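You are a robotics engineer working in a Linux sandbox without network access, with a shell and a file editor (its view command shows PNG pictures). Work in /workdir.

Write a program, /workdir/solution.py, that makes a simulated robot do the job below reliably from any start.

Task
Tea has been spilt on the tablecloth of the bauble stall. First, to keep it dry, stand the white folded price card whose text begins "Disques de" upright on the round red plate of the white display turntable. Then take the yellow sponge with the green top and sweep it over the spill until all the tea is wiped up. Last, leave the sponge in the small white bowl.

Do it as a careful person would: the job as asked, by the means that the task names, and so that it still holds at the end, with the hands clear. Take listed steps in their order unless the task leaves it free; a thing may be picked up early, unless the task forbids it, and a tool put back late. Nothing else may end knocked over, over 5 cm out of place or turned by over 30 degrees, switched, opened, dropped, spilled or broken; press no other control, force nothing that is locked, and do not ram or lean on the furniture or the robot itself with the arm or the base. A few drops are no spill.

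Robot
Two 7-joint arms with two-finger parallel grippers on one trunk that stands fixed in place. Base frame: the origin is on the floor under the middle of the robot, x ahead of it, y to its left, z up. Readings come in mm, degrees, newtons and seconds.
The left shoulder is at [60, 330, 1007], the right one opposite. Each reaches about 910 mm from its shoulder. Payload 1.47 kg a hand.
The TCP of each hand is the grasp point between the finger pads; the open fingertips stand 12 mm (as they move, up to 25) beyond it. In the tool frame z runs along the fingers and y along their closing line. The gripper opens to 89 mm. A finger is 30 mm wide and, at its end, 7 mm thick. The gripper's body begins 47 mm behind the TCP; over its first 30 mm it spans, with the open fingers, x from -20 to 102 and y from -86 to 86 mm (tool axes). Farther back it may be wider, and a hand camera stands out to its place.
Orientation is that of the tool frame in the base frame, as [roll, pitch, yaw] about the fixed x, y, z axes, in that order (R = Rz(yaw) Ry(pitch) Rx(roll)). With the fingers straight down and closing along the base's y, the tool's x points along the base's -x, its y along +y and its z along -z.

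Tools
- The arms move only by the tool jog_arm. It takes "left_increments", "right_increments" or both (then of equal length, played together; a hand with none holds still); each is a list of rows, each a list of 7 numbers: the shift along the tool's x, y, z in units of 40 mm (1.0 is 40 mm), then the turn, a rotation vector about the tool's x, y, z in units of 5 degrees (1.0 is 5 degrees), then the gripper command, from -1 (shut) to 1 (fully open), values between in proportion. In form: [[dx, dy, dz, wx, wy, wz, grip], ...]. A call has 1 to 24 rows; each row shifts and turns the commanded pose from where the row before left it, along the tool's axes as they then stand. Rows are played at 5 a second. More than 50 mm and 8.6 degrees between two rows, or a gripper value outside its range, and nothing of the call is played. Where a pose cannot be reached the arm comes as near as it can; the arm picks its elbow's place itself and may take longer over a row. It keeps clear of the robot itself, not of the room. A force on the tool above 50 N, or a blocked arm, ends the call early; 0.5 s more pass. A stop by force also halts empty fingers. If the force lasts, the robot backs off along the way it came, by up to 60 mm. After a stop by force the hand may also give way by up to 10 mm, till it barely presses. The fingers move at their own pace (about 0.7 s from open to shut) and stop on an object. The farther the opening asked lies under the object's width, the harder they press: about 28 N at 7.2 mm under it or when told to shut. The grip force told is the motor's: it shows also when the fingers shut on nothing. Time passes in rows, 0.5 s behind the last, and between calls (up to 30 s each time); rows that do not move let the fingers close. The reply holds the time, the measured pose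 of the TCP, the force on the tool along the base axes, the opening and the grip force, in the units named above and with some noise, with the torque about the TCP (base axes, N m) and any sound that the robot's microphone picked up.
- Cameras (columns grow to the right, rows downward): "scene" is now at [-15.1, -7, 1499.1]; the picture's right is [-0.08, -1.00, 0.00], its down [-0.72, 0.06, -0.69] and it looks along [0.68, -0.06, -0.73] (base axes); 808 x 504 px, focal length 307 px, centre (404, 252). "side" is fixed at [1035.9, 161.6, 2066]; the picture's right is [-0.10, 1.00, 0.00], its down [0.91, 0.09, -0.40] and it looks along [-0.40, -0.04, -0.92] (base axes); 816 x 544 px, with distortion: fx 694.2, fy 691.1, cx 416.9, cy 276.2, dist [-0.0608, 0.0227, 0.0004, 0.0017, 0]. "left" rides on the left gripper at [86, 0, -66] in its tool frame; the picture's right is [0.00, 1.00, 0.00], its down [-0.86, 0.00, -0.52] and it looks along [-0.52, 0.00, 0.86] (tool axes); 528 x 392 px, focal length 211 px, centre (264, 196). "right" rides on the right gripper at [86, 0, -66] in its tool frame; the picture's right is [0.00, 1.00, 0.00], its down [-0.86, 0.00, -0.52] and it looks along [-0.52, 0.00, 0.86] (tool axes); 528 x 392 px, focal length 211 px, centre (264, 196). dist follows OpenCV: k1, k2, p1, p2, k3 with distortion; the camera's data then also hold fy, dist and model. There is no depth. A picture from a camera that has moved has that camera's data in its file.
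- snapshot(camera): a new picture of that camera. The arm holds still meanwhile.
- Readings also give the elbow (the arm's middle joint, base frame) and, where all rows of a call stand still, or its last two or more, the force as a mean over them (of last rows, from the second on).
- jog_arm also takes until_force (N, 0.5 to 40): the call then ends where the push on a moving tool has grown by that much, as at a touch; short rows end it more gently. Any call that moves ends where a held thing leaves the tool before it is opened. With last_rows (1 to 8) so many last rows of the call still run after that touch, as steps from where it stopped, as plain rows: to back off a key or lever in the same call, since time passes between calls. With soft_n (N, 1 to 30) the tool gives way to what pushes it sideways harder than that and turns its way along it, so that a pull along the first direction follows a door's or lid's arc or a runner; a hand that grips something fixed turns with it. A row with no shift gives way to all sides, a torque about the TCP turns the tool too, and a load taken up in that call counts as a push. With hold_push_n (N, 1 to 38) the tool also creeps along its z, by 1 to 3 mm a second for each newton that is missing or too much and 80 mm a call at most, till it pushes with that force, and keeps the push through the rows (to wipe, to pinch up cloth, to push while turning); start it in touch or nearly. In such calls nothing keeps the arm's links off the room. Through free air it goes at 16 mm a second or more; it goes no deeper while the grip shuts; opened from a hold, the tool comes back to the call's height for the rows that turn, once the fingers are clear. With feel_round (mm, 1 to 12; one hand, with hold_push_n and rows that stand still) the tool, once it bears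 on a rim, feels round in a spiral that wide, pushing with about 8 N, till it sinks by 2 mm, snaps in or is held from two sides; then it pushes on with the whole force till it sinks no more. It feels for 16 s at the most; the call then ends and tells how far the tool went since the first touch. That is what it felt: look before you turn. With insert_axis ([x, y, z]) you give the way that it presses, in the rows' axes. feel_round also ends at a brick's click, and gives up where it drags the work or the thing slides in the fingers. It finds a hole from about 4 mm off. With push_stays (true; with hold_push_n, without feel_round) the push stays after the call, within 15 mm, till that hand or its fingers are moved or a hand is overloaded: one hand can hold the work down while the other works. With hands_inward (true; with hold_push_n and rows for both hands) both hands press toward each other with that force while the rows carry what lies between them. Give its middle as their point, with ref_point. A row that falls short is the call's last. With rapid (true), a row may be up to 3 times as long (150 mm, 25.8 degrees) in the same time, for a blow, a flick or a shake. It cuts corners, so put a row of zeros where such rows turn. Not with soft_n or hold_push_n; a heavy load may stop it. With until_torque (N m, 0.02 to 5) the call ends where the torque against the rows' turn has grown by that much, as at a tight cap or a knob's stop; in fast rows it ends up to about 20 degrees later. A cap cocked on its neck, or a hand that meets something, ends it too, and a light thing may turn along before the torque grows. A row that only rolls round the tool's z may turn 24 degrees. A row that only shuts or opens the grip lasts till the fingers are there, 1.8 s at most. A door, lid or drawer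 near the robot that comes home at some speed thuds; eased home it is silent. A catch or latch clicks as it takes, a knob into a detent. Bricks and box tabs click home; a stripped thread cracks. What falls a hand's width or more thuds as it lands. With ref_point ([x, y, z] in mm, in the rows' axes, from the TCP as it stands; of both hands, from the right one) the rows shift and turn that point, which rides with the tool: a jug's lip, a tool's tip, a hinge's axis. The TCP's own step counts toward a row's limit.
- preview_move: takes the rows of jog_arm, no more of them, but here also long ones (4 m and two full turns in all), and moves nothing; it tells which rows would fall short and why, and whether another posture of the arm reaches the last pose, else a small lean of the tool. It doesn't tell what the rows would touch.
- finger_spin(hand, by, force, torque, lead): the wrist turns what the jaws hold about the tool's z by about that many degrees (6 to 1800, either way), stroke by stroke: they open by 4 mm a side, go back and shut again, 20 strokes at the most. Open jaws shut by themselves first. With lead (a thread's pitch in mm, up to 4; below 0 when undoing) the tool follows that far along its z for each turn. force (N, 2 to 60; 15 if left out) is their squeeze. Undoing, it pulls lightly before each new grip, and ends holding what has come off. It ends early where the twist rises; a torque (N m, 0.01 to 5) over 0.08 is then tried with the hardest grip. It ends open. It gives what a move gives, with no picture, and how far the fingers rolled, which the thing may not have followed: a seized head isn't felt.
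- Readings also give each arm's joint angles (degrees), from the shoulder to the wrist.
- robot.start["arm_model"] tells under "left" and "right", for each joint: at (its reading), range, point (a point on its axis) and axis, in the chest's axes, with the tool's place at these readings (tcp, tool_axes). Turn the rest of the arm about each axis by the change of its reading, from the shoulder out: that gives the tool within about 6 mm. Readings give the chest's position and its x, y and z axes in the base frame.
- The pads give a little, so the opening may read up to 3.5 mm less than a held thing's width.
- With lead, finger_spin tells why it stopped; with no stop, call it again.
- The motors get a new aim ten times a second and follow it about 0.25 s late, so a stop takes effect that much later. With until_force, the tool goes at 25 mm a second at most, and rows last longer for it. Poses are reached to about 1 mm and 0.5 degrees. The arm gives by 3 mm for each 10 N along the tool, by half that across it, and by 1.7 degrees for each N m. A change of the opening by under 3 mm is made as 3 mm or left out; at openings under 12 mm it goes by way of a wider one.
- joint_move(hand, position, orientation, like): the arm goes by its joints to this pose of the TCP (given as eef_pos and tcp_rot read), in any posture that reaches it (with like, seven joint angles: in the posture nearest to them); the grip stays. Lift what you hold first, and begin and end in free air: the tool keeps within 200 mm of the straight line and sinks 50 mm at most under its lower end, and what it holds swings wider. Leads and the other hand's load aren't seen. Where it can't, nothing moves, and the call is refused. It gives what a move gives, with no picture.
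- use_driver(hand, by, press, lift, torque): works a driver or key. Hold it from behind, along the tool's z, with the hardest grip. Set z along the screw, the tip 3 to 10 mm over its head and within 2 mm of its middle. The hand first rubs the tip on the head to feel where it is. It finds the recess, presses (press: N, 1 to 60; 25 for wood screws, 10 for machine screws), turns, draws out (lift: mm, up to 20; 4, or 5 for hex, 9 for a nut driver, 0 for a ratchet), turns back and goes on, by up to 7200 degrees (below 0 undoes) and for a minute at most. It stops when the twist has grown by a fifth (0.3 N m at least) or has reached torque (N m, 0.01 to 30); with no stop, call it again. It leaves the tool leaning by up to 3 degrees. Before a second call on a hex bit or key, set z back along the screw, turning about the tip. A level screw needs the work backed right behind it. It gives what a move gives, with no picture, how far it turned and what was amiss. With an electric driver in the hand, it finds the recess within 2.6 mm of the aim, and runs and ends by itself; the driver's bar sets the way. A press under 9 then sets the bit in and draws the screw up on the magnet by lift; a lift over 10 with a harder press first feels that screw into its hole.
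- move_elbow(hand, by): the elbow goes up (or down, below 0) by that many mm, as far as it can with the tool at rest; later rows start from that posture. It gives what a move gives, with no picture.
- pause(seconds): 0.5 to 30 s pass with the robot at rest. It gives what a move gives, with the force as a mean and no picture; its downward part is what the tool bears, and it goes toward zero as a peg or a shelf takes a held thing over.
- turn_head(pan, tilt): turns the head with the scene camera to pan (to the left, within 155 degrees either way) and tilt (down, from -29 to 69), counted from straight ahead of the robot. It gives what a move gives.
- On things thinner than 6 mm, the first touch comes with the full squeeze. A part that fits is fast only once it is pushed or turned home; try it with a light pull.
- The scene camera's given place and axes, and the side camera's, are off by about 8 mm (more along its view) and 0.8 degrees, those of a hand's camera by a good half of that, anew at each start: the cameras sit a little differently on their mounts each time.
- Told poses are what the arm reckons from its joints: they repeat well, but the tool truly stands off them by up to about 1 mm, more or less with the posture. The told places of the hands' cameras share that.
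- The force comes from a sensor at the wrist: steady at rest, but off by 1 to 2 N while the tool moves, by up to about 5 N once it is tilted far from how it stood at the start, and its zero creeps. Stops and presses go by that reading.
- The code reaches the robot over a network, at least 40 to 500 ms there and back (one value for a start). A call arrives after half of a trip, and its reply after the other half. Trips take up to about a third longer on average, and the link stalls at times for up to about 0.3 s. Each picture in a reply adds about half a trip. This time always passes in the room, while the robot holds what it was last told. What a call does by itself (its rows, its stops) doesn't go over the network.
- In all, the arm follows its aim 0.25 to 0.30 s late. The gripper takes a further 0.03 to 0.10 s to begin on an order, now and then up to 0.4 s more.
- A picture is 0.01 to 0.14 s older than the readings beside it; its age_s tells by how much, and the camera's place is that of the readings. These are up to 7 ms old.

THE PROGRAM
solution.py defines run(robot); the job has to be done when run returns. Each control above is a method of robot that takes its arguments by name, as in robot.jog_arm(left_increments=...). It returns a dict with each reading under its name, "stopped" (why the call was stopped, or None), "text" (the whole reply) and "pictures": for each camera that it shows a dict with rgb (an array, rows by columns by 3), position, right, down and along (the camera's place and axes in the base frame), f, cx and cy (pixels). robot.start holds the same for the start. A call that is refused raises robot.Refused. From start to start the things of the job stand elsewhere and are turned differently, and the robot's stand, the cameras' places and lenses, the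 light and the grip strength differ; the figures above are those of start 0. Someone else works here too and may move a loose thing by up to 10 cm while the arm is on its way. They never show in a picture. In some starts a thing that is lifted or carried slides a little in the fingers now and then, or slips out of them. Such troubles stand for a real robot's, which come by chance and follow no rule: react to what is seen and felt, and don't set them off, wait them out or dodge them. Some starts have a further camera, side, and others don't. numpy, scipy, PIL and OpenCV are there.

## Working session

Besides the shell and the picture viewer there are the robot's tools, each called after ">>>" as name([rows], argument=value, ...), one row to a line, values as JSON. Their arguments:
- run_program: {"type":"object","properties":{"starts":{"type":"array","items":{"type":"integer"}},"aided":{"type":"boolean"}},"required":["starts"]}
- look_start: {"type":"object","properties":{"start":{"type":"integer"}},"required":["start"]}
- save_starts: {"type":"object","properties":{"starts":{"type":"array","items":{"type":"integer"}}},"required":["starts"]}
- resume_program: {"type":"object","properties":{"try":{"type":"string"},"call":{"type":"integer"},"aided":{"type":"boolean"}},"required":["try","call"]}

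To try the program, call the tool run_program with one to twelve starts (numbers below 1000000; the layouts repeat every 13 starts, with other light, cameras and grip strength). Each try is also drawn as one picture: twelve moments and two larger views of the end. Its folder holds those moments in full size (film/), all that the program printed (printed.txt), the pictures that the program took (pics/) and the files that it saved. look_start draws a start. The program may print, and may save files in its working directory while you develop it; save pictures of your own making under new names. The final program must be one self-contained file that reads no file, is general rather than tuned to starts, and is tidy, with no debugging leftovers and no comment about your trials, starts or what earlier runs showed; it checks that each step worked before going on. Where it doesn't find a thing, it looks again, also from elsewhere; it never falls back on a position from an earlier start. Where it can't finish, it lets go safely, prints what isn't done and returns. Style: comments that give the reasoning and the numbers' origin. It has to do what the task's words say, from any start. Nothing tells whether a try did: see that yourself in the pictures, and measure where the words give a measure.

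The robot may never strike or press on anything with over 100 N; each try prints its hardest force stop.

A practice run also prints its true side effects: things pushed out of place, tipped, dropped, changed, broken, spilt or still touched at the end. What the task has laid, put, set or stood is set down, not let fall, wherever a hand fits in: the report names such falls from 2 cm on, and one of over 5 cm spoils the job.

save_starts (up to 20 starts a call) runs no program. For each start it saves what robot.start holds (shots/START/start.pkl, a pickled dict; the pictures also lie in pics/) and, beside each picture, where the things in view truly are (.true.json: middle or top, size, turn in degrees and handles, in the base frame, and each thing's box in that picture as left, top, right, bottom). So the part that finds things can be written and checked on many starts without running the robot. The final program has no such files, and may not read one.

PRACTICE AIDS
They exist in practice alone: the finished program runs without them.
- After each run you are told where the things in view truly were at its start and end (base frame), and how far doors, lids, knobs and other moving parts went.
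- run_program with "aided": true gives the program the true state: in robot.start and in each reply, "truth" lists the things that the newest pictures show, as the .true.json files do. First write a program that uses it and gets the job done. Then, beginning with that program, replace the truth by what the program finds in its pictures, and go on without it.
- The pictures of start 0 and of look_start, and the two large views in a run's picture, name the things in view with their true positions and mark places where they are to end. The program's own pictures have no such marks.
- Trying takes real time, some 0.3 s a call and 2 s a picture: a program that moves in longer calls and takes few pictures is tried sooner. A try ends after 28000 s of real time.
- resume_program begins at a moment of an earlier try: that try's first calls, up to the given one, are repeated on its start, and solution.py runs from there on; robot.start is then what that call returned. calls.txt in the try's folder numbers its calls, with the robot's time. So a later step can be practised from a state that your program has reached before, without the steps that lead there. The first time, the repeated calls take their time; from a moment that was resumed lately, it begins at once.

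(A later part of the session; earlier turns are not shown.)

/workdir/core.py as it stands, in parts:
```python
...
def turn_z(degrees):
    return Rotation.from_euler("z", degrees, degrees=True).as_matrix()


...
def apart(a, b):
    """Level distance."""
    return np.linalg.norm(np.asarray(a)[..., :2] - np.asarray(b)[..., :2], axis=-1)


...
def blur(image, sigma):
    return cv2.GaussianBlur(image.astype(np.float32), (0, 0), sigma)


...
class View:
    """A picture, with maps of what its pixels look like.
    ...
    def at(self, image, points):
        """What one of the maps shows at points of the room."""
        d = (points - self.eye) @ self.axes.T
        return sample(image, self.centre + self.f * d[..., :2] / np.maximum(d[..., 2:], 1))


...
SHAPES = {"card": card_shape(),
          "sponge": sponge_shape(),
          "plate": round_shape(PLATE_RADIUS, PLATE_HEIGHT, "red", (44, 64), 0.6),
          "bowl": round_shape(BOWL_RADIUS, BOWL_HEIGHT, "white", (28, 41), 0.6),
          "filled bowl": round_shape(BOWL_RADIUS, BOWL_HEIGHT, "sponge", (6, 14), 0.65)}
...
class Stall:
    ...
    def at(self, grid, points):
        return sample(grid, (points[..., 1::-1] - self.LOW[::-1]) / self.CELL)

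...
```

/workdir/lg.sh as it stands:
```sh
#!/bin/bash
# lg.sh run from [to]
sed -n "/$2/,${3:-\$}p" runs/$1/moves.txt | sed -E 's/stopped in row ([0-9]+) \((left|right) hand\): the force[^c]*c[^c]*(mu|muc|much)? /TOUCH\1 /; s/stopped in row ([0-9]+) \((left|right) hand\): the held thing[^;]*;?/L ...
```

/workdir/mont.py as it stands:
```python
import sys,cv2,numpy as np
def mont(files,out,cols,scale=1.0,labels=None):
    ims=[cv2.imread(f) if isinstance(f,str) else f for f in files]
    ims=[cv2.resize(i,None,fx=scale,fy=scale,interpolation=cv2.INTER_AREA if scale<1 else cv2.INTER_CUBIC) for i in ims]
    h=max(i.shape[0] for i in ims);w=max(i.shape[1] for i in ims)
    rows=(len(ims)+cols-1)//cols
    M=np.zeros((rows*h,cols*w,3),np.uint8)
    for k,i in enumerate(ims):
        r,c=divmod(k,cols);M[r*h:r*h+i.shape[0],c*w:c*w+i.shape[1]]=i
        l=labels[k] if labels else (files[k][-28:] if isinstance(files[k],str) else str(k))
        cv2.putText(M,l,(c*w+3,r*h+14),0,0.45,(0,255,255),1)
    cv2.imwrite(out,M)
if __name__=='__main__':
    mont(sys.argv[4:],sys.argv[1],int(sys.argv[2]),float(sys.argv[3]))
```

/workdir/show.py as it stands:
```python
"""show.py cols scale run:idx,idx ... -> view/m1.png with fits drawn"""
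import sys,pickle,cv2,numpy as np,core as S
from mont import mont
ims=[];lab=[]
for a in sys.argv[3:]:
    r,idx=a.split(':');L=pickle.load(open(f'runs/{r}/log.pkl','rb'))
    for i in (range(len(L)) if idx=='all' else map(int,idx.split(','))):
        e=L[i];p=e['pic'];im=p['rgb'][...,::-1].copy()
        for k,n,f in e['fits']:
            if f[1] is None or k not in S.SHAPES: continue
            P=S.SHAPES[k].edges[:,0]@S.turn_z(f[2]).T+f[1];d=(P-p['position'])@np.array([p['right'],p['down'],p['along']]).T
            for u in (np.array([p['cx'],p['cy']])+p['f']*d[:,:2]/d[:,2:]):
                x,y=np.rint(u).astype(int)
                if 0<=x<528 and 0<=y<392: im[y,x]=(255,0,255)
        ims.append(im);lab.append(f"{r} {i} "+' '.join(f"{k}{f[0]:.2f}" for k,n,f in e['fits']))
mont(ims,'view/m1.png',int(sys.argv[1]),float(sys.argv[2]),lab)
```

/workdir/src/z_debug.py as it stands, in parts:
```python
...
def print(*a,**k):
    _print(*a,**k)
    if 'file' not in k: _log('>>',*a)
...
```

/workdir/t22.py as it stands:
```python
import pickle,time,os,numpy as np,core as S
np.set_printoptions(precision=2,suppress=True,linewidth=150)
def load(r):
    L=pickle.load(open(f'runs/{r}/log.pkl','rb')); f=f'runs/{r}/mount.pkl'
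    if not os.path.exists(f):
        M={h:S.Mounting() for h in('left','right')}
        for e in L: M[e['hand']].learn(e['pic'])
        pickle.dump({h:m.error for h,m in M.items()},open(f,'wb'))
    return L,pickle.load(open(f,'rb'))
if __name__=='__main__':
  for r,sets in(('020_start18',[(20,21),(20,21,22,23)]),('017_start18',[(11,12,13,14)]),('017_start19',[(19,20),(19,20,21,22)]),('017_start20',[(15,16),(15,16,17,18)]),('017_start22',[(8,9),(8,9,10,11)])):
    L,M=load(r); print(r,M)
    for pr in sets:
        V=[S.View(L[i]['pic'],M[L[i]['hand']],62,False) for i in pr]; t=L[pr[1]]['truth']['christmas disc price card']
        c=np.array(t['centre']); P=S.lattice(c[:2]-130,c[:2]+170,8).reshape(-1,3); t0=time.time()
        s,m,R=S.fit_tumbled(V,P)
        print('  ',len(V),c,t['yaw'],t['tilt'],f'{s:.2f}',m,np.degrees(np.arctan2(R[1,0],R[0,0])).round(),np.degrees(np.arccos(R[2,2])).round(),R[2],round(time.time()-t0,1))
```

>>> run_program(starts=[24,25,26], aided=true)

```text
start 24: the program ran to its end; ended at 1318 s after 518 calls; force stops 0; side effects: card left tipped; card left was dropped, not set down; sponge was laid on the spill, not wiped over it; picture: runs/028_start24/film.png
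truly, at the start (base frame, mm): christmas disc price card middle [558.0, -246.0, 787.0], turned 161.0 degrees; turntable top [619.0, 379.0, 796.0], turned 158.0 degrees; sponge middle [531.0, -2.0, 766.0]; weighing bowl middle [640.0, 167.0, 774.0], turned 57.0 degrees; turntable plate middle [619.0, 379.0, 792.0], turned to 0.0 degrees (shut 0.0, open 360.0); bauble cap middle [643.0, -630.0, 830.0], turned -56.0 degrees; display turntable middle [619.0, 379.0, 768.0], turned 158.0 degrees; bauble cap middle [642.0, -745.0, 831.0], turned -64.0 degrees; eighteen euro price card middle [535.0, -598.0, 753.0], turned -86.0 degrees; bauble middle [629.0, -622.0, 797.0], turned -56.0 degrees; bauble middle [630.0, -739.0, 797.0], turned -64.0 degrees; speckled card stand middle [639.0, -610.0, 761.0], turned -89.0 degrees; dotted card stand middle [636.0, -732.0, 761.0], turned -95.0 degrees; wooden peg middle [470.0, -867.0, 769.0], turned -90.0 degrees; wooden peg middle [463.0, -463.0, 746.0], turned -90.0 degrees; acrylic disc middle [600.0, -506.0, 751.0], turned -70.0 degrees
truly, at the end (base frame, mm): christmas disc price card middle [686.0, 541.0, 762.0], turned -174.0 degrees; turntable top [619.0, 379.0, 796.0], turned 158.0 degrees; sponge middle [531.0, -2.0, 766.0]; weighing bowl middle [640.0, 167.0, 774.0], turned 56.0 degrees; acrylic disc middle [567.0, -403.0, 751.0], turned -60.0 degrees; acrylic disc middle [644.0, -337.0, 751.0], turned -52.0 degrees; bauble middle [754.0, -353.0, 789.0], turned -36.0 degrees; wooden peg middle [463.0, -463.0, 746.0], turned -90.0 degrees; bauble middle [753.0, -273.0, 790.0], turned -33.0 degrees; acrylic disc middle [669.0, -441.0, 751.0], turned -62.0 degrees; bauble cap middle [776.0, -323.0, 795.0],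 turned -36.0 degrees; acrylic disc middle [600.0, -506.0, 751.0], turned -70.0 degrees; bauble cap middle [811.0, -334.0, 831.0], turned -41.0 degrees; turntable plate middle [619.0, 379.0, 792.0], turned to 0.0 degrees (shut 0.0, open 360.0); bauble cap middle [773.0, -243.0, 797.0], turned -33.0 degrees; display turntable middle [619.0, 379.0, 768.0], turned 158.0 degrees
truly, parts that move: turntable plate turns from 0 (shut) to 360 (open) degrees: 0 at the start, -3.9 to 0 on the way, 0 at the end; turntable switch slides from 0 (shut) to 14 (open) mm: 0 at the start, 0 to 0.4 on the way, 0.2 at the end; cash box key turns from 0 (shut) to 90 (open) degrees: 0 at the start, 0 to 0 on the way, 0 at the end; cash box lid turns from 0 (shut) to 105 (open) degrees: -0 at the start, -0 to -0 on the way, -0 at the end; card reader clear key slides from 0 (shut) to 2 (open) mm: -0 at the start, -0 to -0 on the way, -0 at the end; card reader cancel key slides from 0 (shut) to 2 (open) mm: -0 at the start, -0 to -0 on the way, -0 at the end
Looking again: injected drop
Looking again: the card had tumbled
Looking again: stopped in row 1 (left hand): the held thing left the tool; the commanded pose is now the measu
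Looking again: injected drop
Looking again: the card had tumbled
Looking again: stopped in row 18 (left hand): the held thing left the tool; the commanded pose is now the meas
Looking again: injected drop
Looking again: the card had tumbled
Looking again: the card had tumbled
Looking again: the fingers closed beside the card
Looking again: injected drop
Looking again: stopped in row 7 (left hand): the held thing left the tool; the commanded pose is now the measu
Looking again: the left arm fell short
Looking again: the card had tumbled
Looking again: stopped in row 1 (left hand): the held thing left the tool; the commanded pose is now the measu
Looking again: injected drop
Looking again: the fingers missed the card's edge
Stopped the card isn't to be seen anywhere

start 25: the program ran to its end; ended at 3955 s after 1942 calls; force stops 0; side effects: sponge was laid on the spill, not wiped over it; picture: runs/028_start25/film.png
truly, at the start (base frame, mm): christmas disc price card middle [511.0, -295.0, 787.0], turned 92.0 degrees; turntable top [565.0, 547.0, 796.0], turned -152.0 degrees; sponge middle [500.0, 33.0, 766.0]; weighing bowl middle [485.0, 305.0, 774.0], turned 176.0 degrees; bauble middle [691.0, -97.0, 814.0], turned -27.0 degrees; bauble cap middle [707.0, -65.0, 823.0], turned -27.0 degrees; turntable plate middle [565.0, 547.0, 792.0], turned to 0.0 degrees (shut 0.0, open 360.0); bauble middle [699.0, 20.0, 786.0], turned -25.0 degrees
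truly, at the end (base frame, mm): christmas disc price card middle [511.0, -295.0, 787.0], turned 92.0 degrees; turntable top [565.0, 547.0, 796.0], turned -152.0 degrees; sponge middle [500.0, 33.0, 766.0]; weighing bowl middle [485.0, 305.0, 774.0], turned 176.0 degrees; acrylic disc middle [517.0, -403.0, 751.0], turned -60.0 degrees; acrylic disc middle [594.0, -337.0, 751.0], turned -52.0 degrees; turntable plate middle [565.0, 547.0, 792.0], turned to 0.0 degrees (shut 0.0, open 360.0); wooden peg middle [413.0, -463.0, 746.0], turned -90.0 degrees; display turntable middle [565.0, 547.0, 768.0], turned -152.0 degrees; bauble middle [703.0, -273.0, 790.0], turned -33.0 degrees; bauble middle [691.0, -97.0, 814.0], turned -27.0 degrees; bauble cap middle [723.0, -243.0, 797.0], turned -33.0 degrees; bauble middle [720.0, -203.0, 787.0], turned -32.0 degrees; acrylic disc middle [619.0, -441.0, 751.0], turned -62.0 degrees; bauble middle [704.0, -353.0, 789.0], turned -36.0 degrees; acrylic disc middle [550.0, -506.0, 751.0], turned -70.0 degrees
truly, parts that move: turntable plate turns from 0 (shut) to 360 (open) degrees: 0 at the start, 0 to 0 on the way, 0 at the end; cash box key turns from 0 (shut) to 90 (open) degrees: 0 at the start, 0 to 0 on the way, 0 at the end
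Looking again: the card could not be taken
Looking again: the card could not be taken
Looking again: the card could not be taken
Looking again: the card could not be taken
Looking again: the card could not be taken
Looking again: the card could not be taken
Looking again: the card could not be taken
Looking again: the card could not be taken
Looking again: the card could not be taken
Looking again: the card could not be taken
Looking again: the card could not be taken
Looking again: the card could not be taken
Looking again: the card could not be taken
Looking again: the card could not be taken
Looking again: the card could not be taken
Stopped too many mishaps with the card

start 26: the program ran to its end; ended at 2249 s after 1056 calls; force stops 0; side effects: sponge was laid on the spill, not wiped over it; picture: runs/028_start26/film.png
truly, at the start (base frame, mm): christmas disc price card middle [600.0, -243.0, 787.0], turned -159.0 degrees; turntable top [621.0, 458.0, 796.0], turned -103.0 degrees; sponge middle [730.0, 152.0, 766.0]; weighing bowl middle [565.0, 11.0, 774.0], turned -149.0 degrees; bauble middle [741.0, -97.0, 814.0], turned -27.0 degrees; bauble cap middle [757.0, -65.0, 823.0], turned -27.0 degrees; acrylic disc middle [644.0, -337.0, 751.0], turned -52.0 degrees; acrylic disc middle [567.0, -403.0, 751.0], turned -60.0 degrees; bauble middle [753.0, -273.0, 790.0], turned -33.0 degrees; turntable plate middle [621.0, 458.0, 792.0], turned to 0.0 degrees (shut 0.0, open 360.0); bauble middle [770.0, -203.0, 787.0], turned -32.0 degrees; bauble cap middle [773.0, -243.0, 797.0], turned -33.0 degrees; turntable switch middle [543.0, 483.0, 767.0], slid to 0.0 (shut 0.0, open 14.0); bauble cap middle [788.0, -173.0, 794.0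], turned -32.0 degrees; wooden peg middle [463.0, -463.0, 746.0], turned -90.0 degrees
truly, at the end (base frame, mm): christmas disc price card middle [623.0, 461.0, 833.0], turned -100.0 degrees; turntable top [621.0, 458.0, 796.0], turned -109.0 degrees; sponge middle [730.0, 152.0, 766.0]; weighing bowl middle [565.0, 11.0, 774.0], turned -149.0 degrees; turntable switch middle [543.0, 483.0, 767.0], slid to 0.0 (shut 0.0, open 14.0); turntable plate middle [621.0, 458.0, 792.0], turned to -5.7 degrees (shut 0.0, open 360.0); display turntable middle [621.0, 458.0, 768.0], turned -103.0 degrees; wooden peg middle [463.0, -463.0, 746.0], turned -90.0 degrees; eighteen euro price card middle [535.0, -598.0, 753.0], turned -86.0 degrees; bauble cap middle [643.0, -630.0, 830.0], turned -56.0 degrees; bauble middle [629.0, -622.0, 797.0], turned -56.0 degrees; acrylic disc middle [600.0, -506.0, 751.0], turned -70.0 degrees; cash box key middle [771.0, 727.0, 790.0], turned to 0.0 degrees (shut 0.0, open 90.0); acrylic disc middle [567.0, -403.0, 751.0], turned -60.0 degrees; speckled card stand middle [639.0, -610.0, 761.0], turned -89.0 degrees; cash box lid middle [850.0, 725.0, 826.0], turned to -0.0 degrees (shut 0.0, open 105.0)
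truly, parts that move: turntable plate turns from 0 (shut) to 360 (open) degrees: 0 at the start, -7.5 to 0 on the way, -5.7 at the end; turntable switch slides from 0 (shut) to 14 (open) mm: 0 at the start, 0 to 0 on the way, 0 at the end; cash box key turns from 0 (shut) to 90 (open) degrees: 0 at the start, 0 to 0 on the way, 0 at the end; cash box lid turns from 0 (shut) to 105 (open) degrees: -0 at the start, -0 to -0 on the way, -0 at the end
Looking again: injected drop
Looking again: stopped in row 3 (left hand): the held thing left the tool; the commanded pose is now the measu
Looking again: injected drop
Looking again: the card had tumbled
Looking again: stopped in row 18 (left hand): the held thing left the tool; the commanded pose is now the meas
Looking again: the card had tumbled
Looking again: the card could not be taken
Looking again: the card could not be taken
Looking again: the card could not be taken
Looking again: the card could not be taken
Looking again: the card could not be taken
Looking again: the card could not be taken
Looking again: the card could not be taken
Looking again: the card could not be taken
Looking again: stopped in row 4 (left hand): the held thing left the tool; the commanded pose is now the measu
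Looking again: injected drop
Looking again: stopped in row 8 (left hand): the held thing left the tool; the commanded pose is now the measu
Looking again: nothing bore on the hand where it was lowered
Looking again: injected drop
Looking again: stopped in row 5 (left hand): the held thing left the tool; the commanded pose is now the measu
Looking again: injected drop
Looking again: stopped in row 17 (left hand): the held thing left the tool; the commanded pose is now the meas
Looking again: stopped in row 19 (left hand): the held thing left the tool; the commanded pose is now the meas
```

```bash
cd /workdir; ./lg.sh 028_start25 'fit plate 4' '/^58 /' | grep -v mounting | cut -c1-170; echo; python3 ev.py 028_start24 | cut -c1-170
```

```text
   fit plate 4 0.88 [563.5 535.5 750. ] 0.0 err [ -1.5 -11] 0.1s
   fit sponge 4 0.99 [500.  34. 750.] 16.8 err [0. 1.] 0.6s
   fit bowl 4 0.68 [486. 297. 750.] 0.0 err [ 1. -8.] 0.4s
   fit card 4 0.69 [ 511.5 -295.   750. ] 91.5 err [0.5 0. ] -0.5 5.0s
40 t70.4 r 13  [392,-343,872] [-179,-27,79] [0,-0,0] 88.8 0.1 q [43,-31,-61,153,0,44,-92]  
41 snap right pic 14 c[511,-295,787]y92.0t0 s[500,33,766] b[485,305,774]
42 t71.6 r 2  [393,-343,916] [-180,-26,79] [-0,0,0] 88.8 0.0 q [38,-36,-54,150,-2,52,-87]  
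43 t74.6 r 12  [535,-298,904] [-179,-0,4] [0,-0,0] 88.8 0.1 q [30,6,-27,121,3,53,-3]  
44 snap right pic 15 c[511,-295,787]y92.0t0 s[500,33,766] b[485,305,774]
   fit card 2 0.90 [ 510. -295.  750.] 92.2 err [-1.  0.] 0.2 0.5s
   words 0.23
   words 0.84
   plan card left [ 510. -295.  817.  -88.   35.] None
45 t77.4 r 4  [534,-298,1028] [-179,-0,4] [0,-0,-0] 88.8 0.1 q [30,0,-26,107,0,73,0]  
46 t79.3 r 7  [410,-530,1030] [179,0,-19] [0,-0,-0] 88.8 0.1 q [16,-19,-40,121,-13,74,1]  
47 t80.6 joint_move right [-4, -16, -22, 121, -6, 73, -4] None
48 t85.9 l 23  [510,-294,873] [-179,-35,-87] [-0,-0,-1] 62.0 0.0 q [35,51,22,72,9,31,-48]  
49 snap left pic 16 c[511,-295,787]y92.0t0 s[500,33,766] b[485,305,774]
   fit card 1 0.61 [ 511. -298.  750.] 91.5 err [ 0. -3.] -0.5 0.2s
50 t87.8 l 4  [510,-294,1028] [-180,-35,-87] [-0,-0,-0] 62.0 0.0 q [38,44,20,58,9,51,-42]  
51 t93.3 l 21  [410,530,1029] [179,-0,20] [0,-0,0] 62.0 0.0 q [-6,-15,-20,121,-5,72,-4]  
52 t94.9 joint_move left [-6, -15, -20, 121, -5, 72, -4] None
53 t96.9 r 6  [417,-330,936] [-180,-13,-45] [-0,-0,0] 88.8 0.1 q [-2,-26,7,149,-8,48,55]  
54 snap right pic 17 c[511,-295,787]y92.0t0 s[500,33,766] b[485,305,774]
55 t100.0 r 11  [414,-239,930] [-179,-19,29] [-0,0,0] 88.8 0.2 q [25,-31,-13,158,-2,34,-15]  
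56 snap right pic 18 c[511,-295,787]y92.0t0 s[500,33,766] b[485,305,774]
   fit card 2 0.90 [ 511. -295.  750.] 92.2 err [0. 0.] 0.2 0.5s
   plan card left [ 511. -295.  817.  -88.   35.] None
57 t102.3 r 3  [413,-239,1029] [179,-19,29] [0,-0,0] 88.8 0.1 q [24,-37,-10,145,-2,53,-13]  
58 t104.5 r 8  [411,-530,1029] [-179,-0,-19] [0,0,-0] 88.8 0.0 q [2,-16,-28,121,-7,73,-2]  

== 028_start24
 w0.29 w0.87
 plan card left [559 -247 817 -19 30] None
>> DROP at [593. 327. 878.] r 88 c[565,254,787]y162.0t90 s[5
>> Looking again: injected drop
 fit card 2 0.51 e23
 fit card 4 0.49 e61
   tumbled 0.79 [565.  252.5 786. ] [-1.   -0.01  0.05] c[565,254,787]y162.0t90 s[531,-2,766] b[640,167,774] p[619,379,796]
>> Looking again: the card had tumbled
 plan card left [556 226 813 -8 0] None
95l [554 226 877] F0 o15.3 LEFT c[557,226,787]y-11.0t0 s[531,-2,766] 
>>  hand): the held thing left the tool; the com
 plan card left [558 226 813 -11 0] None
>> STANDS c[621,379,833]y60.0t0 s[531,-2,766] b[640,167,774]
 plan card left [622 380 859 60 0] None
 fit card 1 0.54 e110
 plan card left [621 380 859 60 0] None
 plan card left [550 530 813 20 0] None
>> DROP at [581. 454. 874.] r 94 c[540,535,787]y-85.0t90 s[5
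>> Looking again: injected drop
 fit card 2 0.62 e41
 fit card 4 0.48 e40
   tumbled 0.94 [540.5 539.5 785. ] [-0.99 -0.05  0.09] c[540,535,787]y-85.0t90 s[531,-2,766] b[640,167,774] p[619,379,796]
>> Looking again: the card had tumbled
 plan card left [554 565 813 29 0] None
181l [573 470 873] F0 o15.3 LEFT c[559,534,787]y110.0t0 s[531,-2,766] 
>> t hand): the held thing left the tool; the co
 plan card left [560 535 813 110 0] None
>> STANDS c[622,377,833]y110.0t0 s[531,-2,766] b[640,167,774
 plan card left [622 377 859 -70 0] None
 plan card left [620 550 813 20 0] None
>> DROP at [620. 437. 874.] r 68 c[688,533,762]y4.0t109 s[53
>> Looking again: injected drop
 fit card 2 0.48 e146
 fit card 4 0.45 e47
   tumbled 0.79 [689. 533. 762.] [-0.02 -0.93 -0.36] c[688,533,762]y4.0t109 s[531,-2,766] b[640,167,774] p[619,379,796]
>> Looking again: the card had tumbled
 fit card 2 0.6 e14
 fit card 4 0.57 e199
   tumbled 0.89 [688.5 531.5 762.5] [-0.    0.95 -0.3 ] c[688,531,762]y4.0t109 s[531,-2,766] b[640,167,774] p[619,379,796]
>> Looking again: the card had tumbled
 fit card 2 0.64 e7
 fit card 4 0.61 e18
   tumbled 1.0 [690. 496. 795.] [-0.   -0.48  0.87] c[689,496,794]y4.0t29 s[531,-2,766] b[640,167,774] p[619,379,796]
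278l [691 496 823] F0 o18.9 LEFT c[684,496,787]y6.0t0 s[531,-2,766] 
>> Looking again: the fingers closed beside the card
 plan card left [684 496 817 6 35] None
>> STANDS c[622,379,833]y60.0t0 s[531,-2,766] b[640,167,774]
 plan card left [622 380 859 60 0] None
 plan card left [620 550 813 20 0] None
>> DROP at [620. 438. 874.] r 86 c[627,535,787]y89.0t90 s[53
>> Looking again: injected drop
 fit card 2 0.47 e40
 fit card 4 0.44 e16
   tumbled 0.89 [629.5 539.5 786.5] [-1.   -0.    0.07] c[627,535,787]y89.0t90 s[531,-2,766] b[640,167,774] p[619,379,796]
342l [634 566 833] F1 o15.9 LEFT c[630,552,799]y74.0t66 s[531,-2,766] 
>>  hand): the held thing left the tool; the com
 fit card 2 0.53 e14
>> Looking again: the left arm fell short
 fit card 2 0.54 e162
365l [595 532 946] F1 o62.1    [-11, 68, -71, 24, -114, -95, 168]
 fit card 4 0.55 e162
   tumbled 0.93 [651.  574.5 786. ] [-1.    0.02 -0.01] c[650,575,787]y-86.0t90 s[531,-2,766] b[640,167,774] p[619,379,796]
370l [ 411  530 1031] F1 o62.1    [-12, 16, -21, 87, -174, -77, 165]
>> Looking again: the card had tumbled
 plan card left [666 579 814 20 5] None
>> STANDS c[621,380,833]y60.0t0 s[531,-2,766] b[640,167,774]
 plan card left [621 380 859 61 0] None
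412l [621 380 874] F0 o15.9 LEFT c[622,381,833]y57.0t0 s[531,-2,766] 
>>  hand): the held thing left the tool; the com
 plan card left [622 381 859 57 0] None
 fit card 1 0.54 e108
 plan card left [623 380 859 56 0] None
 fit card 1 0.52 e106
 plan card left [623 380 859 57 0] None
 fit card 1 0.53 e106
 plan card left [623 380 859 56 0] None
 plan card left [620 550 813 20 0] None
>> DROP at [620. 439. 874.] r 73 c[686,541,762]y-174.0t109 s
>> Looking again: injected drop
 fit card 2 0.47 e154
 fit card 4 0.44 e51
   tumbled 0.76 [632.5 172.  786. ] [-0.    1.   -0.01] c[686,541,762]y-174.0t109 s[531,-2,766] b[640,167,774] p[619,379,796]
>> Looking again: the fingers missed the card's edge
 fit card 2 0.45 e270
 fit card 4 0.47 e481
   tumbled 0.7 [626. 162. 778.] [-0.16 -0.86  0.48] c[686,541,762]y-174.0t109 s[531,-2,766] b[640,167,774] p[619,379,796]
 fit card 4 0.5 e1124
 fit card 2 0.49 e1156
 fit card 4 0.49 e802
 fit card 4 0.61 e1090
 fit card 4 0.5 e308
>> Stopped the card isn't to be seen anywhere
Fmax 5.4
```

```bash
cd /workdir && export OMP_NUM_THREADS=1 OPENBLAS_NUM_THREADS=1; grep mounting runs/028_start25/moves.txt | head -40; ls -la runs/028_start25/log.pkl; python3 - <<'EOF'
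import pickle
for r,n in(('028_start25',30),):
    L=pickle.load(open(f'runs/{r}/log.pkl','rb')); pickle.dump(L[:n],open(f'runs/{r}/log.pkl','wb'))
EOF
python3 show.py 4 0.75 028_start25:5,6,7,8,9,10,11,16; df -h /workdir | tail -1
```

```text
   mounting right 1 0 [0. 0. 0. 0. 0. 0.]
   mounting right 2 6 [ 0.    0.    0.01 -0.   -0.   -0.  ]
   mounting right 3 64 [-0.45 -0.84 -3.13 -0.05  0.04  0.  ]
   mounting right 4 108 [-0.11 -1.   -2.2  -0.04  0.03  0.04]
   mounting right 5 195 [ 0.03 -0.47 -3.04  0.06  0.03 -0.06]
   mounting left 1 0 [0. 0. 0. 0. 0. 0.]
   mounting left 2 4 [-0. -0.  0. -0. -0.  0.]
   mounting left 3 44 [ 0.18  0.01 -0.41 -0.   -0.01 -0.01]
   mounting left 4 70 [-0.46 -0.08  0.06 -0.01  0.04 -0.03]
   mounting left 5 111 [-0.95 -0.43 -0.78  0.01  0.07 -0.02]
   mounting left 6 273 [-2.21 -2.37  2.6  -0.19  0.2  -0.03]
   mounting left 7 416 [-4.72 -1.73 -5.57 -0.16  0.31 -0.13]
   mounting right 6 377 [ 1.03 -0.1  -3.04  0.06  0.12  0.01]
   mounting right 7 702 [ 1.86  0.25 -4.12  0.09  0.25  0.07]
   mounting right 8 812 [ 1.98  0.88 -4.39  0.01  0.27  0.06]
   mounting right 9 987 [ 2.57  1.19 -4.81 -0.07  0.35  0.08]
   mounting left 8 483 [-4.63 -2.04 -5.08 -0.2   0.31 -0.12]
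   mounting right 10 1139 [ 2.75  0.85 -5.15 -0.03  0.39  0.08]
   mounting right 11 1437 [ 2.85  0.72 -5.   -0.01  0.43  0.11]
   mounting left 9 531 [-4.52 -2.36 -4.45 -0.2   0.29 -0.12]
   mounting right 12 1651 [ 3.13  0.55 -5.2   0.02  0.48  0.12]
   mounting right 13 1972 [ 3.29  0.55 -5.23  0.02  0.51  0.13]
   mounting left 10 589 [-4.24 -2.54 -4.41 -0.23  0.32 -0.11]
   mounting right 14 2200 [ 3.22  0.43 -5.21  0.05  0.51  0.13]
   mounting right 15 2522 [ 3.27  0.46 -5.17  0.04  0.51  0.14]
   mounting left 11 660 [-4.22 -2.87 -3.97 -0.25  0.29 -0.12]
   mounting right 16 2818 [ 3.27  0.38 -5.18  0.06  0.51  0.14]
   mounting right 17 3177 [ 3.3   0.38 -5.21  0.06  0.52  0.14]
   mounting left 12 729 [-4.33 -2.92 -3.93 -0.26  0.25 -0.13]
   mounting right 18 3498 [ 3.33  0.33 -5.25  0.08  0.52  0.14]
   mounting right 19 3946 [ 3.3   0.36 -5.26  0.07  0.52  0.15]
   mounting left 13 786 [-4.46 -2.98 -3.83 -0.26  0.23 -0.13]
   mounting right 20 4328 [ 3.53  0.27 -5.25  0.09  0.55  0.16]
   mounting right 20 4328 [ 3.53  0.27 -5.25  0.09  0.55  0.16]
   mounting left 14 862 [-4.41 -3.18 -3.62 -0.26  0.22 -0.13]
   mounting right 20 4328 [ 3.53  0.27 -5.25  0.09  0.55  0.16]
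   mounting right 20 4328 [ 3.53  0.27 -5.25  0.09  0.55  0.16]
   mounting left 15 921 [-4.37 -3.24 -3.41 -0.27  0.22 -0.12]
   mounting right 20 4328 [ 3.53  0.27 -5.25  0.09  0.55  0.16]
   mounting right 20 4328 [ 3.53  0.27 -5.25  0.09  0.55  0.16]
-rw-r--r-- 1 agent agent 307904613 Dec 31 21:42 runs/028_start25/log.pkl
/dev/vda        252G  3.7G   78G   5% /
```

View /workdir/view/m1.png

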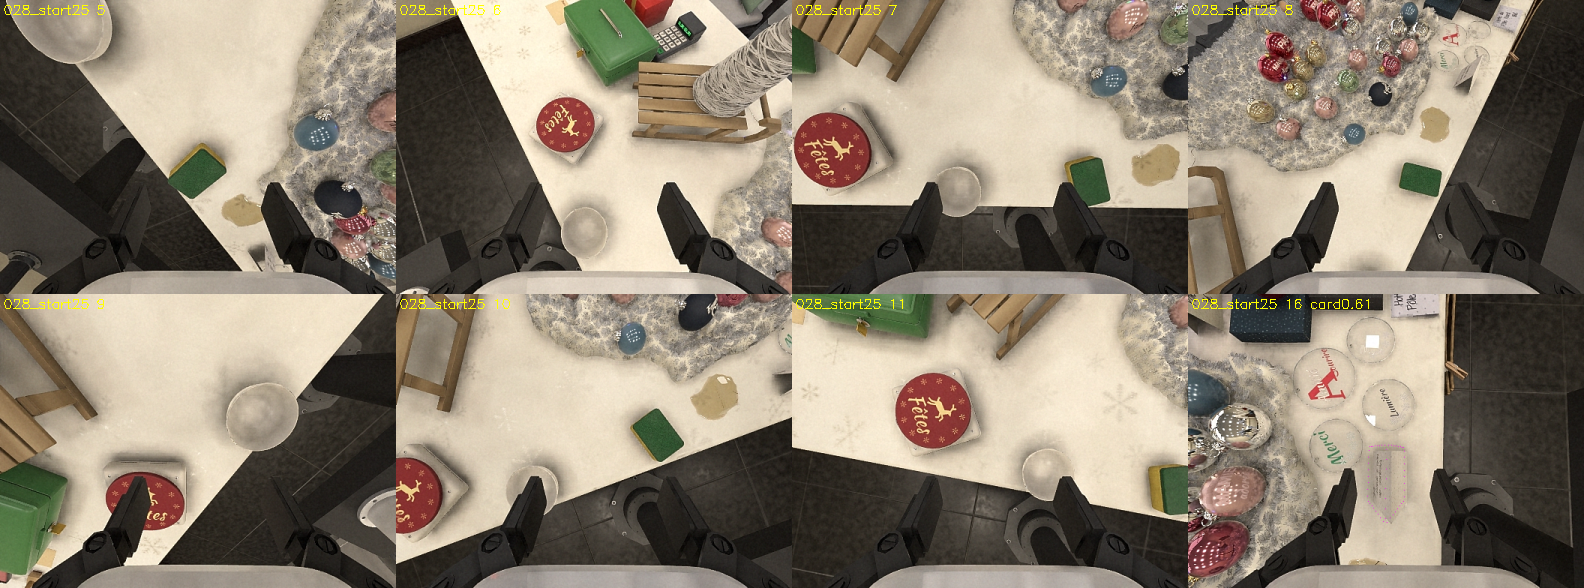

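```bash
cd /workdir && export OMP_NUM_THREADS=1 OPENBLAS_NUM_THREADS=1; python3 ev.py 028_start26 | cut -c1-150 | awk '!s[$0]++' | awk 'NR<22 || !/plan card|fit card 1/' | head -70; grep -n "fit card 1 0.5" -B3 runs/028_start24/moves.txt | grep snap | head -3;  grep -n "fit card 1 0.[45]" -B3 runs/028_start26/moves.txt | grep snap | head -2; grep "tumbled 0" -B8 runs/028_start24/moves.txt | grep snap | tail -5 | cut -c1-60
```

```text
== 028_start26
 w0.83 w0.29
 plan card right [600 -244 813 20 0] [550 -230 813 -30 0]
 plan card left [550 -230 817 -30 25] None
66l [620 353 879] F1 o14.8 LEFT c[621,263,787]y99.0t0 s[730,152,766] 
>> DROP at [620. 399. 878.] r 85 c[621,263,787]y99.0t0 s[730
>> Looking again: injected drop
 plan card left [620 264 813 -81 0] None
>> STANDS c[621,457,833]y100.0t0 s[730,152,766] b[565,11,774
 plan card left [621 458 859 100 0] None
100l [620 290 828] F0 o15.2 LEFT c[621,290,787]y-1.0t0 s[730,152,766] 
>>  hand): the held thing left the tool; the com
 plan card left [620 290 813 -1 0] None
>> DROP at [625. 402. 874.] r 82 c[626,311,787]y0.0t90 s[730
 fit card 2 0.53 e49
 fit card 4 0.58 e237
   tumbled 0.87 [624. 308. 788.] [-1.   -0.    0.07] c[626,311,787]y-14.0t90 s[730,152,766] b[565,11,774] p[621,458,796]
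>> Looking again: the card had tumbled
 plan card left [628 280 813 -9 0] None
155l [624 417 874] F0 o14.8 LEFT c[566,298,762]y11.0t109 s[730,152,766] 
>> t hand): the held thing left the tool; the co
 fit card 2 0.53 e17
 fit card 4 0.54 e285
   tumbled 0.84 [565. 298. 762.] [-0.02 -0.94 -0.33] c[566,298,762]y11.0t109 s[730,152,766] b[565,11,774] p[621,458,796]
>> STANDS c[625,459,833]y60.0t0 s[730,152,766] b[565,11,774]
>> Looking again: the card could not be taken
 fit card 2 0.61 e0
847l [624 290 865] F2 o15.2 LEFT c[625,291,787]y0.0t0 s[730,152,766] 
862l [620 308 874] F2 o15.2 LEFT c[623,300,787]y58.0t0 s[730,152,766] 
>> DROP at [620. 372. 874.] r 103 c[623,300,787]y58.0t0 s[73
877l [622 458 874] F2 o16.0 LEFT c[617,406,833]y82.0t0 s[730,152,766] 
>> STANDS c[622,459,833]y80.0t0 s[730,152,766] b[565,11,774]
912l [620 290 828] F2 o14.8 LEFT c[623,290,787]y0.0t0 s[730,152,766] 
>> Looking again: nothing bore on the hand where it was lowe
928l [621 303 874] F2 o14.8 LEFT c[624,290,787]y49.0t0 s[730,152,766] 
>> DROP at [620. 401. 874.] r 81 c[624,290,787]y49.0t0 s[730
>> STANDS c[623,460,833]y79.0t0 s[730,152,766] b[565,11,774]
967l [620 346 874] F2 o15.2 LEFT c[626,412,833]y84.0t0 s[730,152,766] 
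>> DROP at [620. 400. 874.] r 79 c[617,317,787]y-4.0t90 s[73
 fit card 2 0.52 e52
 fit card 4 0.59 e238
   tumbled 0.97 [617. 317. 785.] [-1.    0.    0.01] c[617,317,787]y109.0t90 s[730,152,766] b[565,11,774] p[621,458,796]
1015l [614 288 868] F2 o15.2 LEFT c[603,297,787]y137.0t0 s[730,152,766] 
1030l [620 351 874] F2 o16.0 LEFT c[621,322,787]y-108.0t0 s[730,152,766] 
>> STANDS c[623,461,833]y-100.0t0 s[730,152,766] b[565,11,77
Fmax 2.6
177-120 snap left pic 30 c[621,379,833]y60.0t0 s[531,-2,766] b[640,167,774] p[619,379,796]
614-422 snap left pic 89 c[622,381,833]y58.0t0 s[531,-2,766] b[640,167,774] p[619,379,796]
626-428 snap left pic 92 c[622,381,833]y58.0t0 s[531,-2,766] b[640,167,774] p[619,379,796]
294-201 snap left pic 45 c[625,459,833]y60.0t0 s[730,152,766] b[565,11,774] p[621,458,796]
306-207 snap left pic 48 c[625,459,833]y60.0t0 s[730,152,766] b[565,11,774] p[621,458,796]
368 snap left pic 79 c[650,575,787]y-86.0t90 s[531,-2,766] b
468 snap left pic 102 c[686,541,762]y-174.0t109 s[531,-2,766
470 snap left pic 103 c[686,541,762]y-174.0t109 s[531,-2,766
486 snap left pic 106 c[686,541,762]y-174.0t109 s[531,-2,766
488 snap left pic 107 c[686,541,762]y-174.0t109 s[531,-2,766
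```

```bash
cd /workdir && ./lg.sh 028_start24 '^33[5-9] ' '/^372 /' | grep -v mounting | cut -c1-180
```

```text
335 t873.0 joint_move left [-4, -16, -22, 122, -6, 73, -4] None
336 t876.8 l 11  [632,562,870] [-179,15,82] [0,-0,0] 79.5 0.1 q [-13,43,-20,71,26,78,44]  
337 t878.0 l 1  [633,563,844] [-179,15,82] [-0,-0,0] 79.5 0.0 q [-13,45,-20,73,27,75,43]  
338 t880.6 l 8 {4} [632,562,799] [-179,15,82] [-0,-0,0] 79.5 0.1 q [-13,48,-19,75,28,69,41]  
339 t885.2 l 13  [632,562,800] [180,15,82] [-0,0,2] 16.8 3.7 q [-13,48,-19,75,28,69,41]  c[629,534,787]y127.0t90 s[531,-2,766] b[640,167,774]
340 t886.9 l 4  [632,561,814] [-180,15,82] [-0,-0,-0] 16.5 3.1 q [-13,46,-19,75,27,71,42]  c[629,534,801]y66.0t90 s[531,-2,766] b[640,167,774]
341 t888.0 l 1  [632,561,814] [-180,15,82] [-0,-0,-0] 16.5 2.6 q [-13,46,-19,75,27,71,42]  c[629,534,801]y68.0t90 s[531,-2,766] b[640,167,774]
342 t889.9 l 18  [633,566,833] [179,-21,74] [-0,-0,0] 15.9 1.8 q [14,36,-36,104,3,33,56] LEFT7 the comman c[630,552,799]y74.0t66 s[531,-2,766] b[640,167,774]
>> Looking again: LEFT7 the commanded pose is now the measu
343 pause {'seconds': 0.5}
344 t892.4 l 1  [633,566,832] [179,-21,74] [-0,-0,0] 15.9 1.1 q [14,36,-36,104,3,33,56]  c[630,552,799]y74.0t66 s[531,-2,766] b[640,167,774]
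345 t895.6 l 12  [633,570,834] [-179,-61,19] [0,-1,5] 16.8 2.6 q [24,67,-65,125,-24,-62,65]  c[625,566,803]y19.0t55 s[531,-2,766] b[640,167,774]
346 t896.6 l 1  [634,570,831] [179,-62,20] [0,-1,5] 16.8 2.5 q [23,67,-64,124,-23,-63,65]  c[624,566,803]y18.0t55 s[531,-2,766] b[640,167,774]
347 t898.1 l 14 {2} [634,570,830] [-179,-62,19] [-0,-0,1] 17.1 2.7 q [24,67,-64,124,-22,-62,64] TOUCH3 c[623,566,805]y18.0t54 s[531,-2,766] b[640,167,774]
348 t899.9 l 3  [633,571,829] [-179,-62,19] [0,-0,1] 62.1 0.0 q [23,67,-64,124,-22,-62,64]  
349 t901.4 l 3  [633,571,884] [179,-62,20] [-0,-1,1] 62.1 0.1 q [26,59,-69,126,-31,-59,66]  
350 t902.8 l 3  [633,572,884] [179,-62,20] [-0,-0,1] 62.1 0.0 q [26,59,-69,126,-31,-59,66]  
351 t904.0 l 2  [633,571,915] [179,-62,20] [-0,-0,1] 62.1 0.0 q [28,55,-73,126,-36,-57,68]  
352 t905.8 l 4  [562,475,915] [-179,-37,22] [0,-0,1] 62.1 0.1 q [49,34,-86,123,-102,-35,118]  
353 snap left pic 74 c[650,575,787]y-86.0t90 s[531,-2,766] b[640,167,774]
354 t908.3 l 5  [538,635,926] [-179,-21,22] [0,-0,0] 62.1 0.1 q [4,51,-73,84,-112,-67,126]  
355 snap left pic 75 c[650,575,787]y-86.0t90 s[531,-2,766] b[640,167,774]
   fit card 2 0.53 [642.  586.5 750. ] -1.5 err [-8.  11] 84.5 0.6s
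356 t911.3 l 4  [603,563,940] [-179,-10,22] [-0,-0,0] 62.1 0.0 q [-13,70,-76,25,-108,-92,164]  
357 t912.5 l 1  [602,563,941] [-179,-10,22] [-0,-0,0] 62.1 0.0 q [-10,70,-81,30,-104,-93,161]  
>> Looking again: the left arm fell short
358 pause {'seconds': 0.5}
359 t915.3 l 3  [603,563,941] [-179,-10,22] [-0,-0,0] 62.1 0.0 q [-10,70,-81,30,-104,-93,161]  
360 t916.4 l 1  [603,563,941] [-179,-10,22] [-0,-0,0] 62.1 0.2 q [-10,70,-81,30,-104,-93,161]  
361 t918.3 l 4  [531,466,915] [180,-37,23] [-0,-1,0] 62.1 0.1 q [55,52,-99,131,-88,-52,111]  
362 snap left pic 76 c[650,575,787]y-86.0t90 s[531,-2,766] b[640,167,774]
363 t920.8 l 5  [507,627,925] [179,-21,23] [-0,-0,0] 62.1 0.0 q [10,54,-84,95,-105,-71,118]  
364 snap left pic 77 c[650,575,787]y-86.0t90 s[531,-2,766] b[640,167,774]
   fit card 2 0.54 [722.5 430.5 750. ] 137.0 err [  72.5 -144] 43.0 0.6s
365 t924.5 l 4  [595,532,946] [179,-6,23] [-0,-0,0] 62.1 0.0 q [-11,68,-71,24,-114,-95,168]  
366 snap left pic 78 c[650,575,787]y-86.0t90 s[531,-2,766] b[640,167,774]
367 t928.8 l 6  [477,556,912] [-179,-42,23] [-0,-0,0] 62.1 0.0 q [40,-9,-81,138,-119,-5,100]  
368 snap left pic 79 c[650,575,787]y-86.0t90 s[531,-2,766] b[640,167,774]
   fit card 4 0.55 [724.5 431.  750. ] 140.0 err [  74.5 -144. ] 46.0 1.3s
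   tumbled 0.93 [651.  574.5 786. ] [-1.    0.02 -0.01] c[650,575,787]y-86.0t90 s[531,-2,766] b[640,167,774]
369 t959.2 l 3  [476,556,1030] [179,-42,23] [0,0,0] 62.1 0.0 q [-36,-7,0,117,-162,-28,156]  
370 t961.4 l 7  [410,529,1030] [-179,0,20] [-0,0,0] 62.1 0.1 q [-12,16,-21,87,-174,-77,165]  
371 t966.3 joint_move left [-2, -16, -23, 121, -6, 73, -4] None
372 t969.1 l 9  [666,581,867] [179,-0,18] [-0,0,0] 80.1 0.1 q [-10,44,-19,72,14,66,-11]  
```

```bash
cd /workdir && export OMP_NUM_THREADS=1 OPENBLAS_NUM_THREADS=1; sed -i "s/im=p\['rgb'\]\[...,::-1\].copy()/im=p['rgb'][...,::-1].copy();eye,ax=S.remounted(np.array(p['position']),np.array([p['right'],p['down'],p['along']]),e.get('mount',np.zeros(6)))/; s/d=(P-p\['position'\])@np.array(\[p\['right'\],p\['down'\],p\['along'\]\]).T/d=(P-eye)@ax.T/" show.py; python3 show.py 3 1 028_start24:100,101,102,103,89 028_start26:45
```

```text
(no output)
```

View /workdir/view/m1.png

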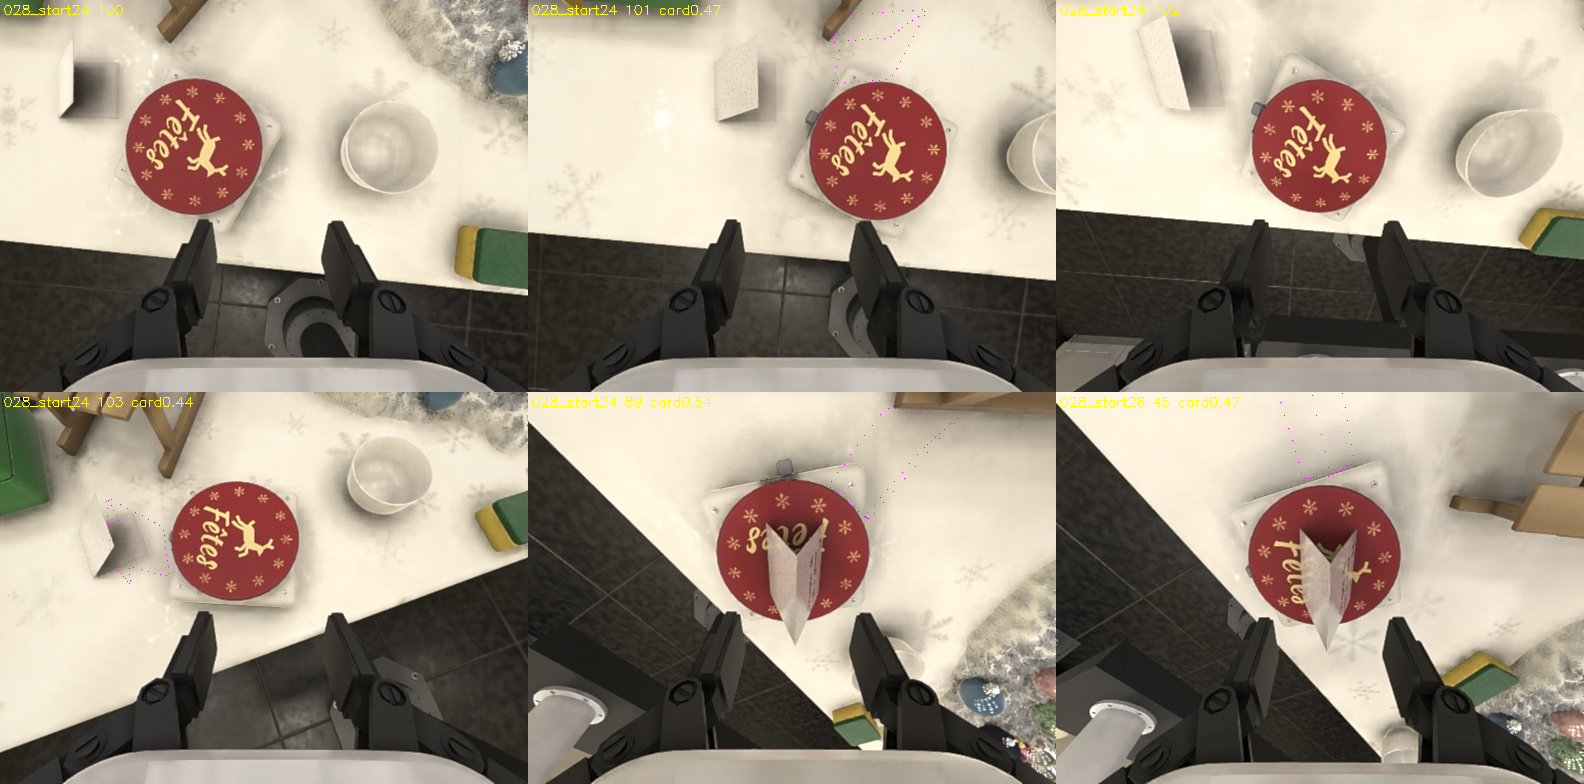

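```bash
cd /workdir && export OMP_NUM_THREADS=1 OPENBLAS_NUM_THREADS=1; cat > t26.py <<'EOF'
from t22 import *
import glob,cv2
for r in ('028_start24','028_start26','022_start20','022_start22'):
    L=pickle.load(open(f'runs/{r}/log.pkl','rb')); n=0
    if len(L)>200: L=L[:60]+L[-75:]; pickle.dump(L,open(f'runs/{r}/log.pkl','wb'))
    for i,e in enumerate(L):
        t=e['truth'].get('christmas disc price card')
        if not t or t['centre'][2]!=833 or S.apart(e['pic']['position'],t['centre'])>130: continue
        n+=1
        if n>5: break
        v=S.View(e['pic'],e['mount'],62,False)
        image = S.blur(e['pic']["rgb"], 1) + 8
        bright = image.mean(2) >= np.percentile(image.mean(2), 75)
        log = np.log(image / np.median(image[bright], axis=0))
        red=log[...,0]-log[...,1]; yel=log[...,:2].mean(2)-log[...,2]
        F=S.SHAPES['card'].faces['white']@S.turn_z(t['yaw']).T; P=F[:,0]+t['centre']-37*S.UP
        vis=(((v.eye-P)*F[:,1]).sum(1)>20)&(v.at(v.clear,P)>.5); P=P[vis]
        if len(P): print(r,i,len(P),'red',np.percentile(v.at(red,P),[10,50,90]),'yel',np.percentile(v.at(yel,P),[10,50,90]),'dark',np.percentile(v.at(-log.mean(2),P),[10,50,90]),'white %.2f'%v.at(v.surface['white'],P).mean(),'plate %.2f'%np.median(red[red>.45]))
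EOF
python3 t26.py
```

```text
028_start24 28 32 red [0.03 0.09 0.14] yel [0.02 0.05 0.1 ] dark [0.23 0.39 0.55] white 0.52 plate 0.75
028_start24 29 16 red [0.03 0.04 0.06] yel [0.04 0.05 0.07] dark [0.27 0.32 0.46] white 0.97 plate 0.78
028_start24 30 32 red [0.07 0.15 0.23] yel [0.05 0.08 0.12] dark [0.2  0.42 0.62] white -0.61 plate 0.81
028_start24 31 32 red [0.02 0.09 0.13] yel [0.01 0.05 0.1 ] dark [0.25 0.4  0.56] white 0.53 plate 0.74
028_start24 32 16 red [0.03 0.04 0.06] yel [0.03 0.04 0.06] dark [0.23 0.29 0.43] white 1.00 plate 0.78
028_start26 22 16 red [0.02 0.03 0.06] yel [0.02 0.03 0.06] dark [0.3  0.36 0.51] white 0.98 plate 0.71
028_start26 23 16 red [0.03 0.06 0.09] yel [0.03 0.06 0.08] dark [0.3  0.4  0.56] white 0.85 plate 0.78
028_start26 24 32 red [0.01 0.08 0.2 ] yel [0.   0.05 0.08] dark [0.15 0.37 0.61] white 0.41 plate 0.78
028_start26 43 32 red [0.03 0.1  0.15] yel [0.01 0.05 0.11] dark [0.21 0.43 0.62] white 0.46 plate 0.75
028_start26 44 16 red [0.02 0.04 0.06] yel [0.03 0.04 0.07] dark [0.38 0.41 0.56] white 0.99 plate 0.78
022_start20 22 16 red [0.03 0.05 0.15] yel [0.05 0.05 0.09] dark [0.35 0.41 0.71] white 0.71 plate 0.73
022_start20 23 16 red [0.02 0.06 0.22] yel [0.01 0.04 0.12] dark [0.21 0.38 0.76] white 0.50 plate 0.75
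022_start20 29 16 red [0.03 0.05 0.13] yel [0.04 0.05 0.09] dark [0.32 0.38 0.67] white 0.73 plate 0.73
022_start20 30 32 red [0.02 0.11 0.25] yel [0.02 0.06 0.14] dark [0.27 0.52 0.84] white -0.01 plate 0.75
022_start22 21 16 red [0.02 0.05 0.06] yel [0.03 0.04 0.07] dark [0.25 0.34 0.43] white 0.84 plate 0.74
022_start22 22 32 red [0.03 0.08 0.12] yel [0.03 0.05 0.12] dark [0.32 0.43 0.55] white 0.45 plate 0.76
022_start22 28 16 red [0.02 0.05 0.07] yel [0.04 0.05 0.09] dark [0.28 0.38 0.55] white 0.82 plate 0.75
022_start22 29 32 red [0.03 0.07 0.12] yel [0.03 0.05 0.12] dark [0.24 0.41 0.55] white 0.50 plate 0.76
```

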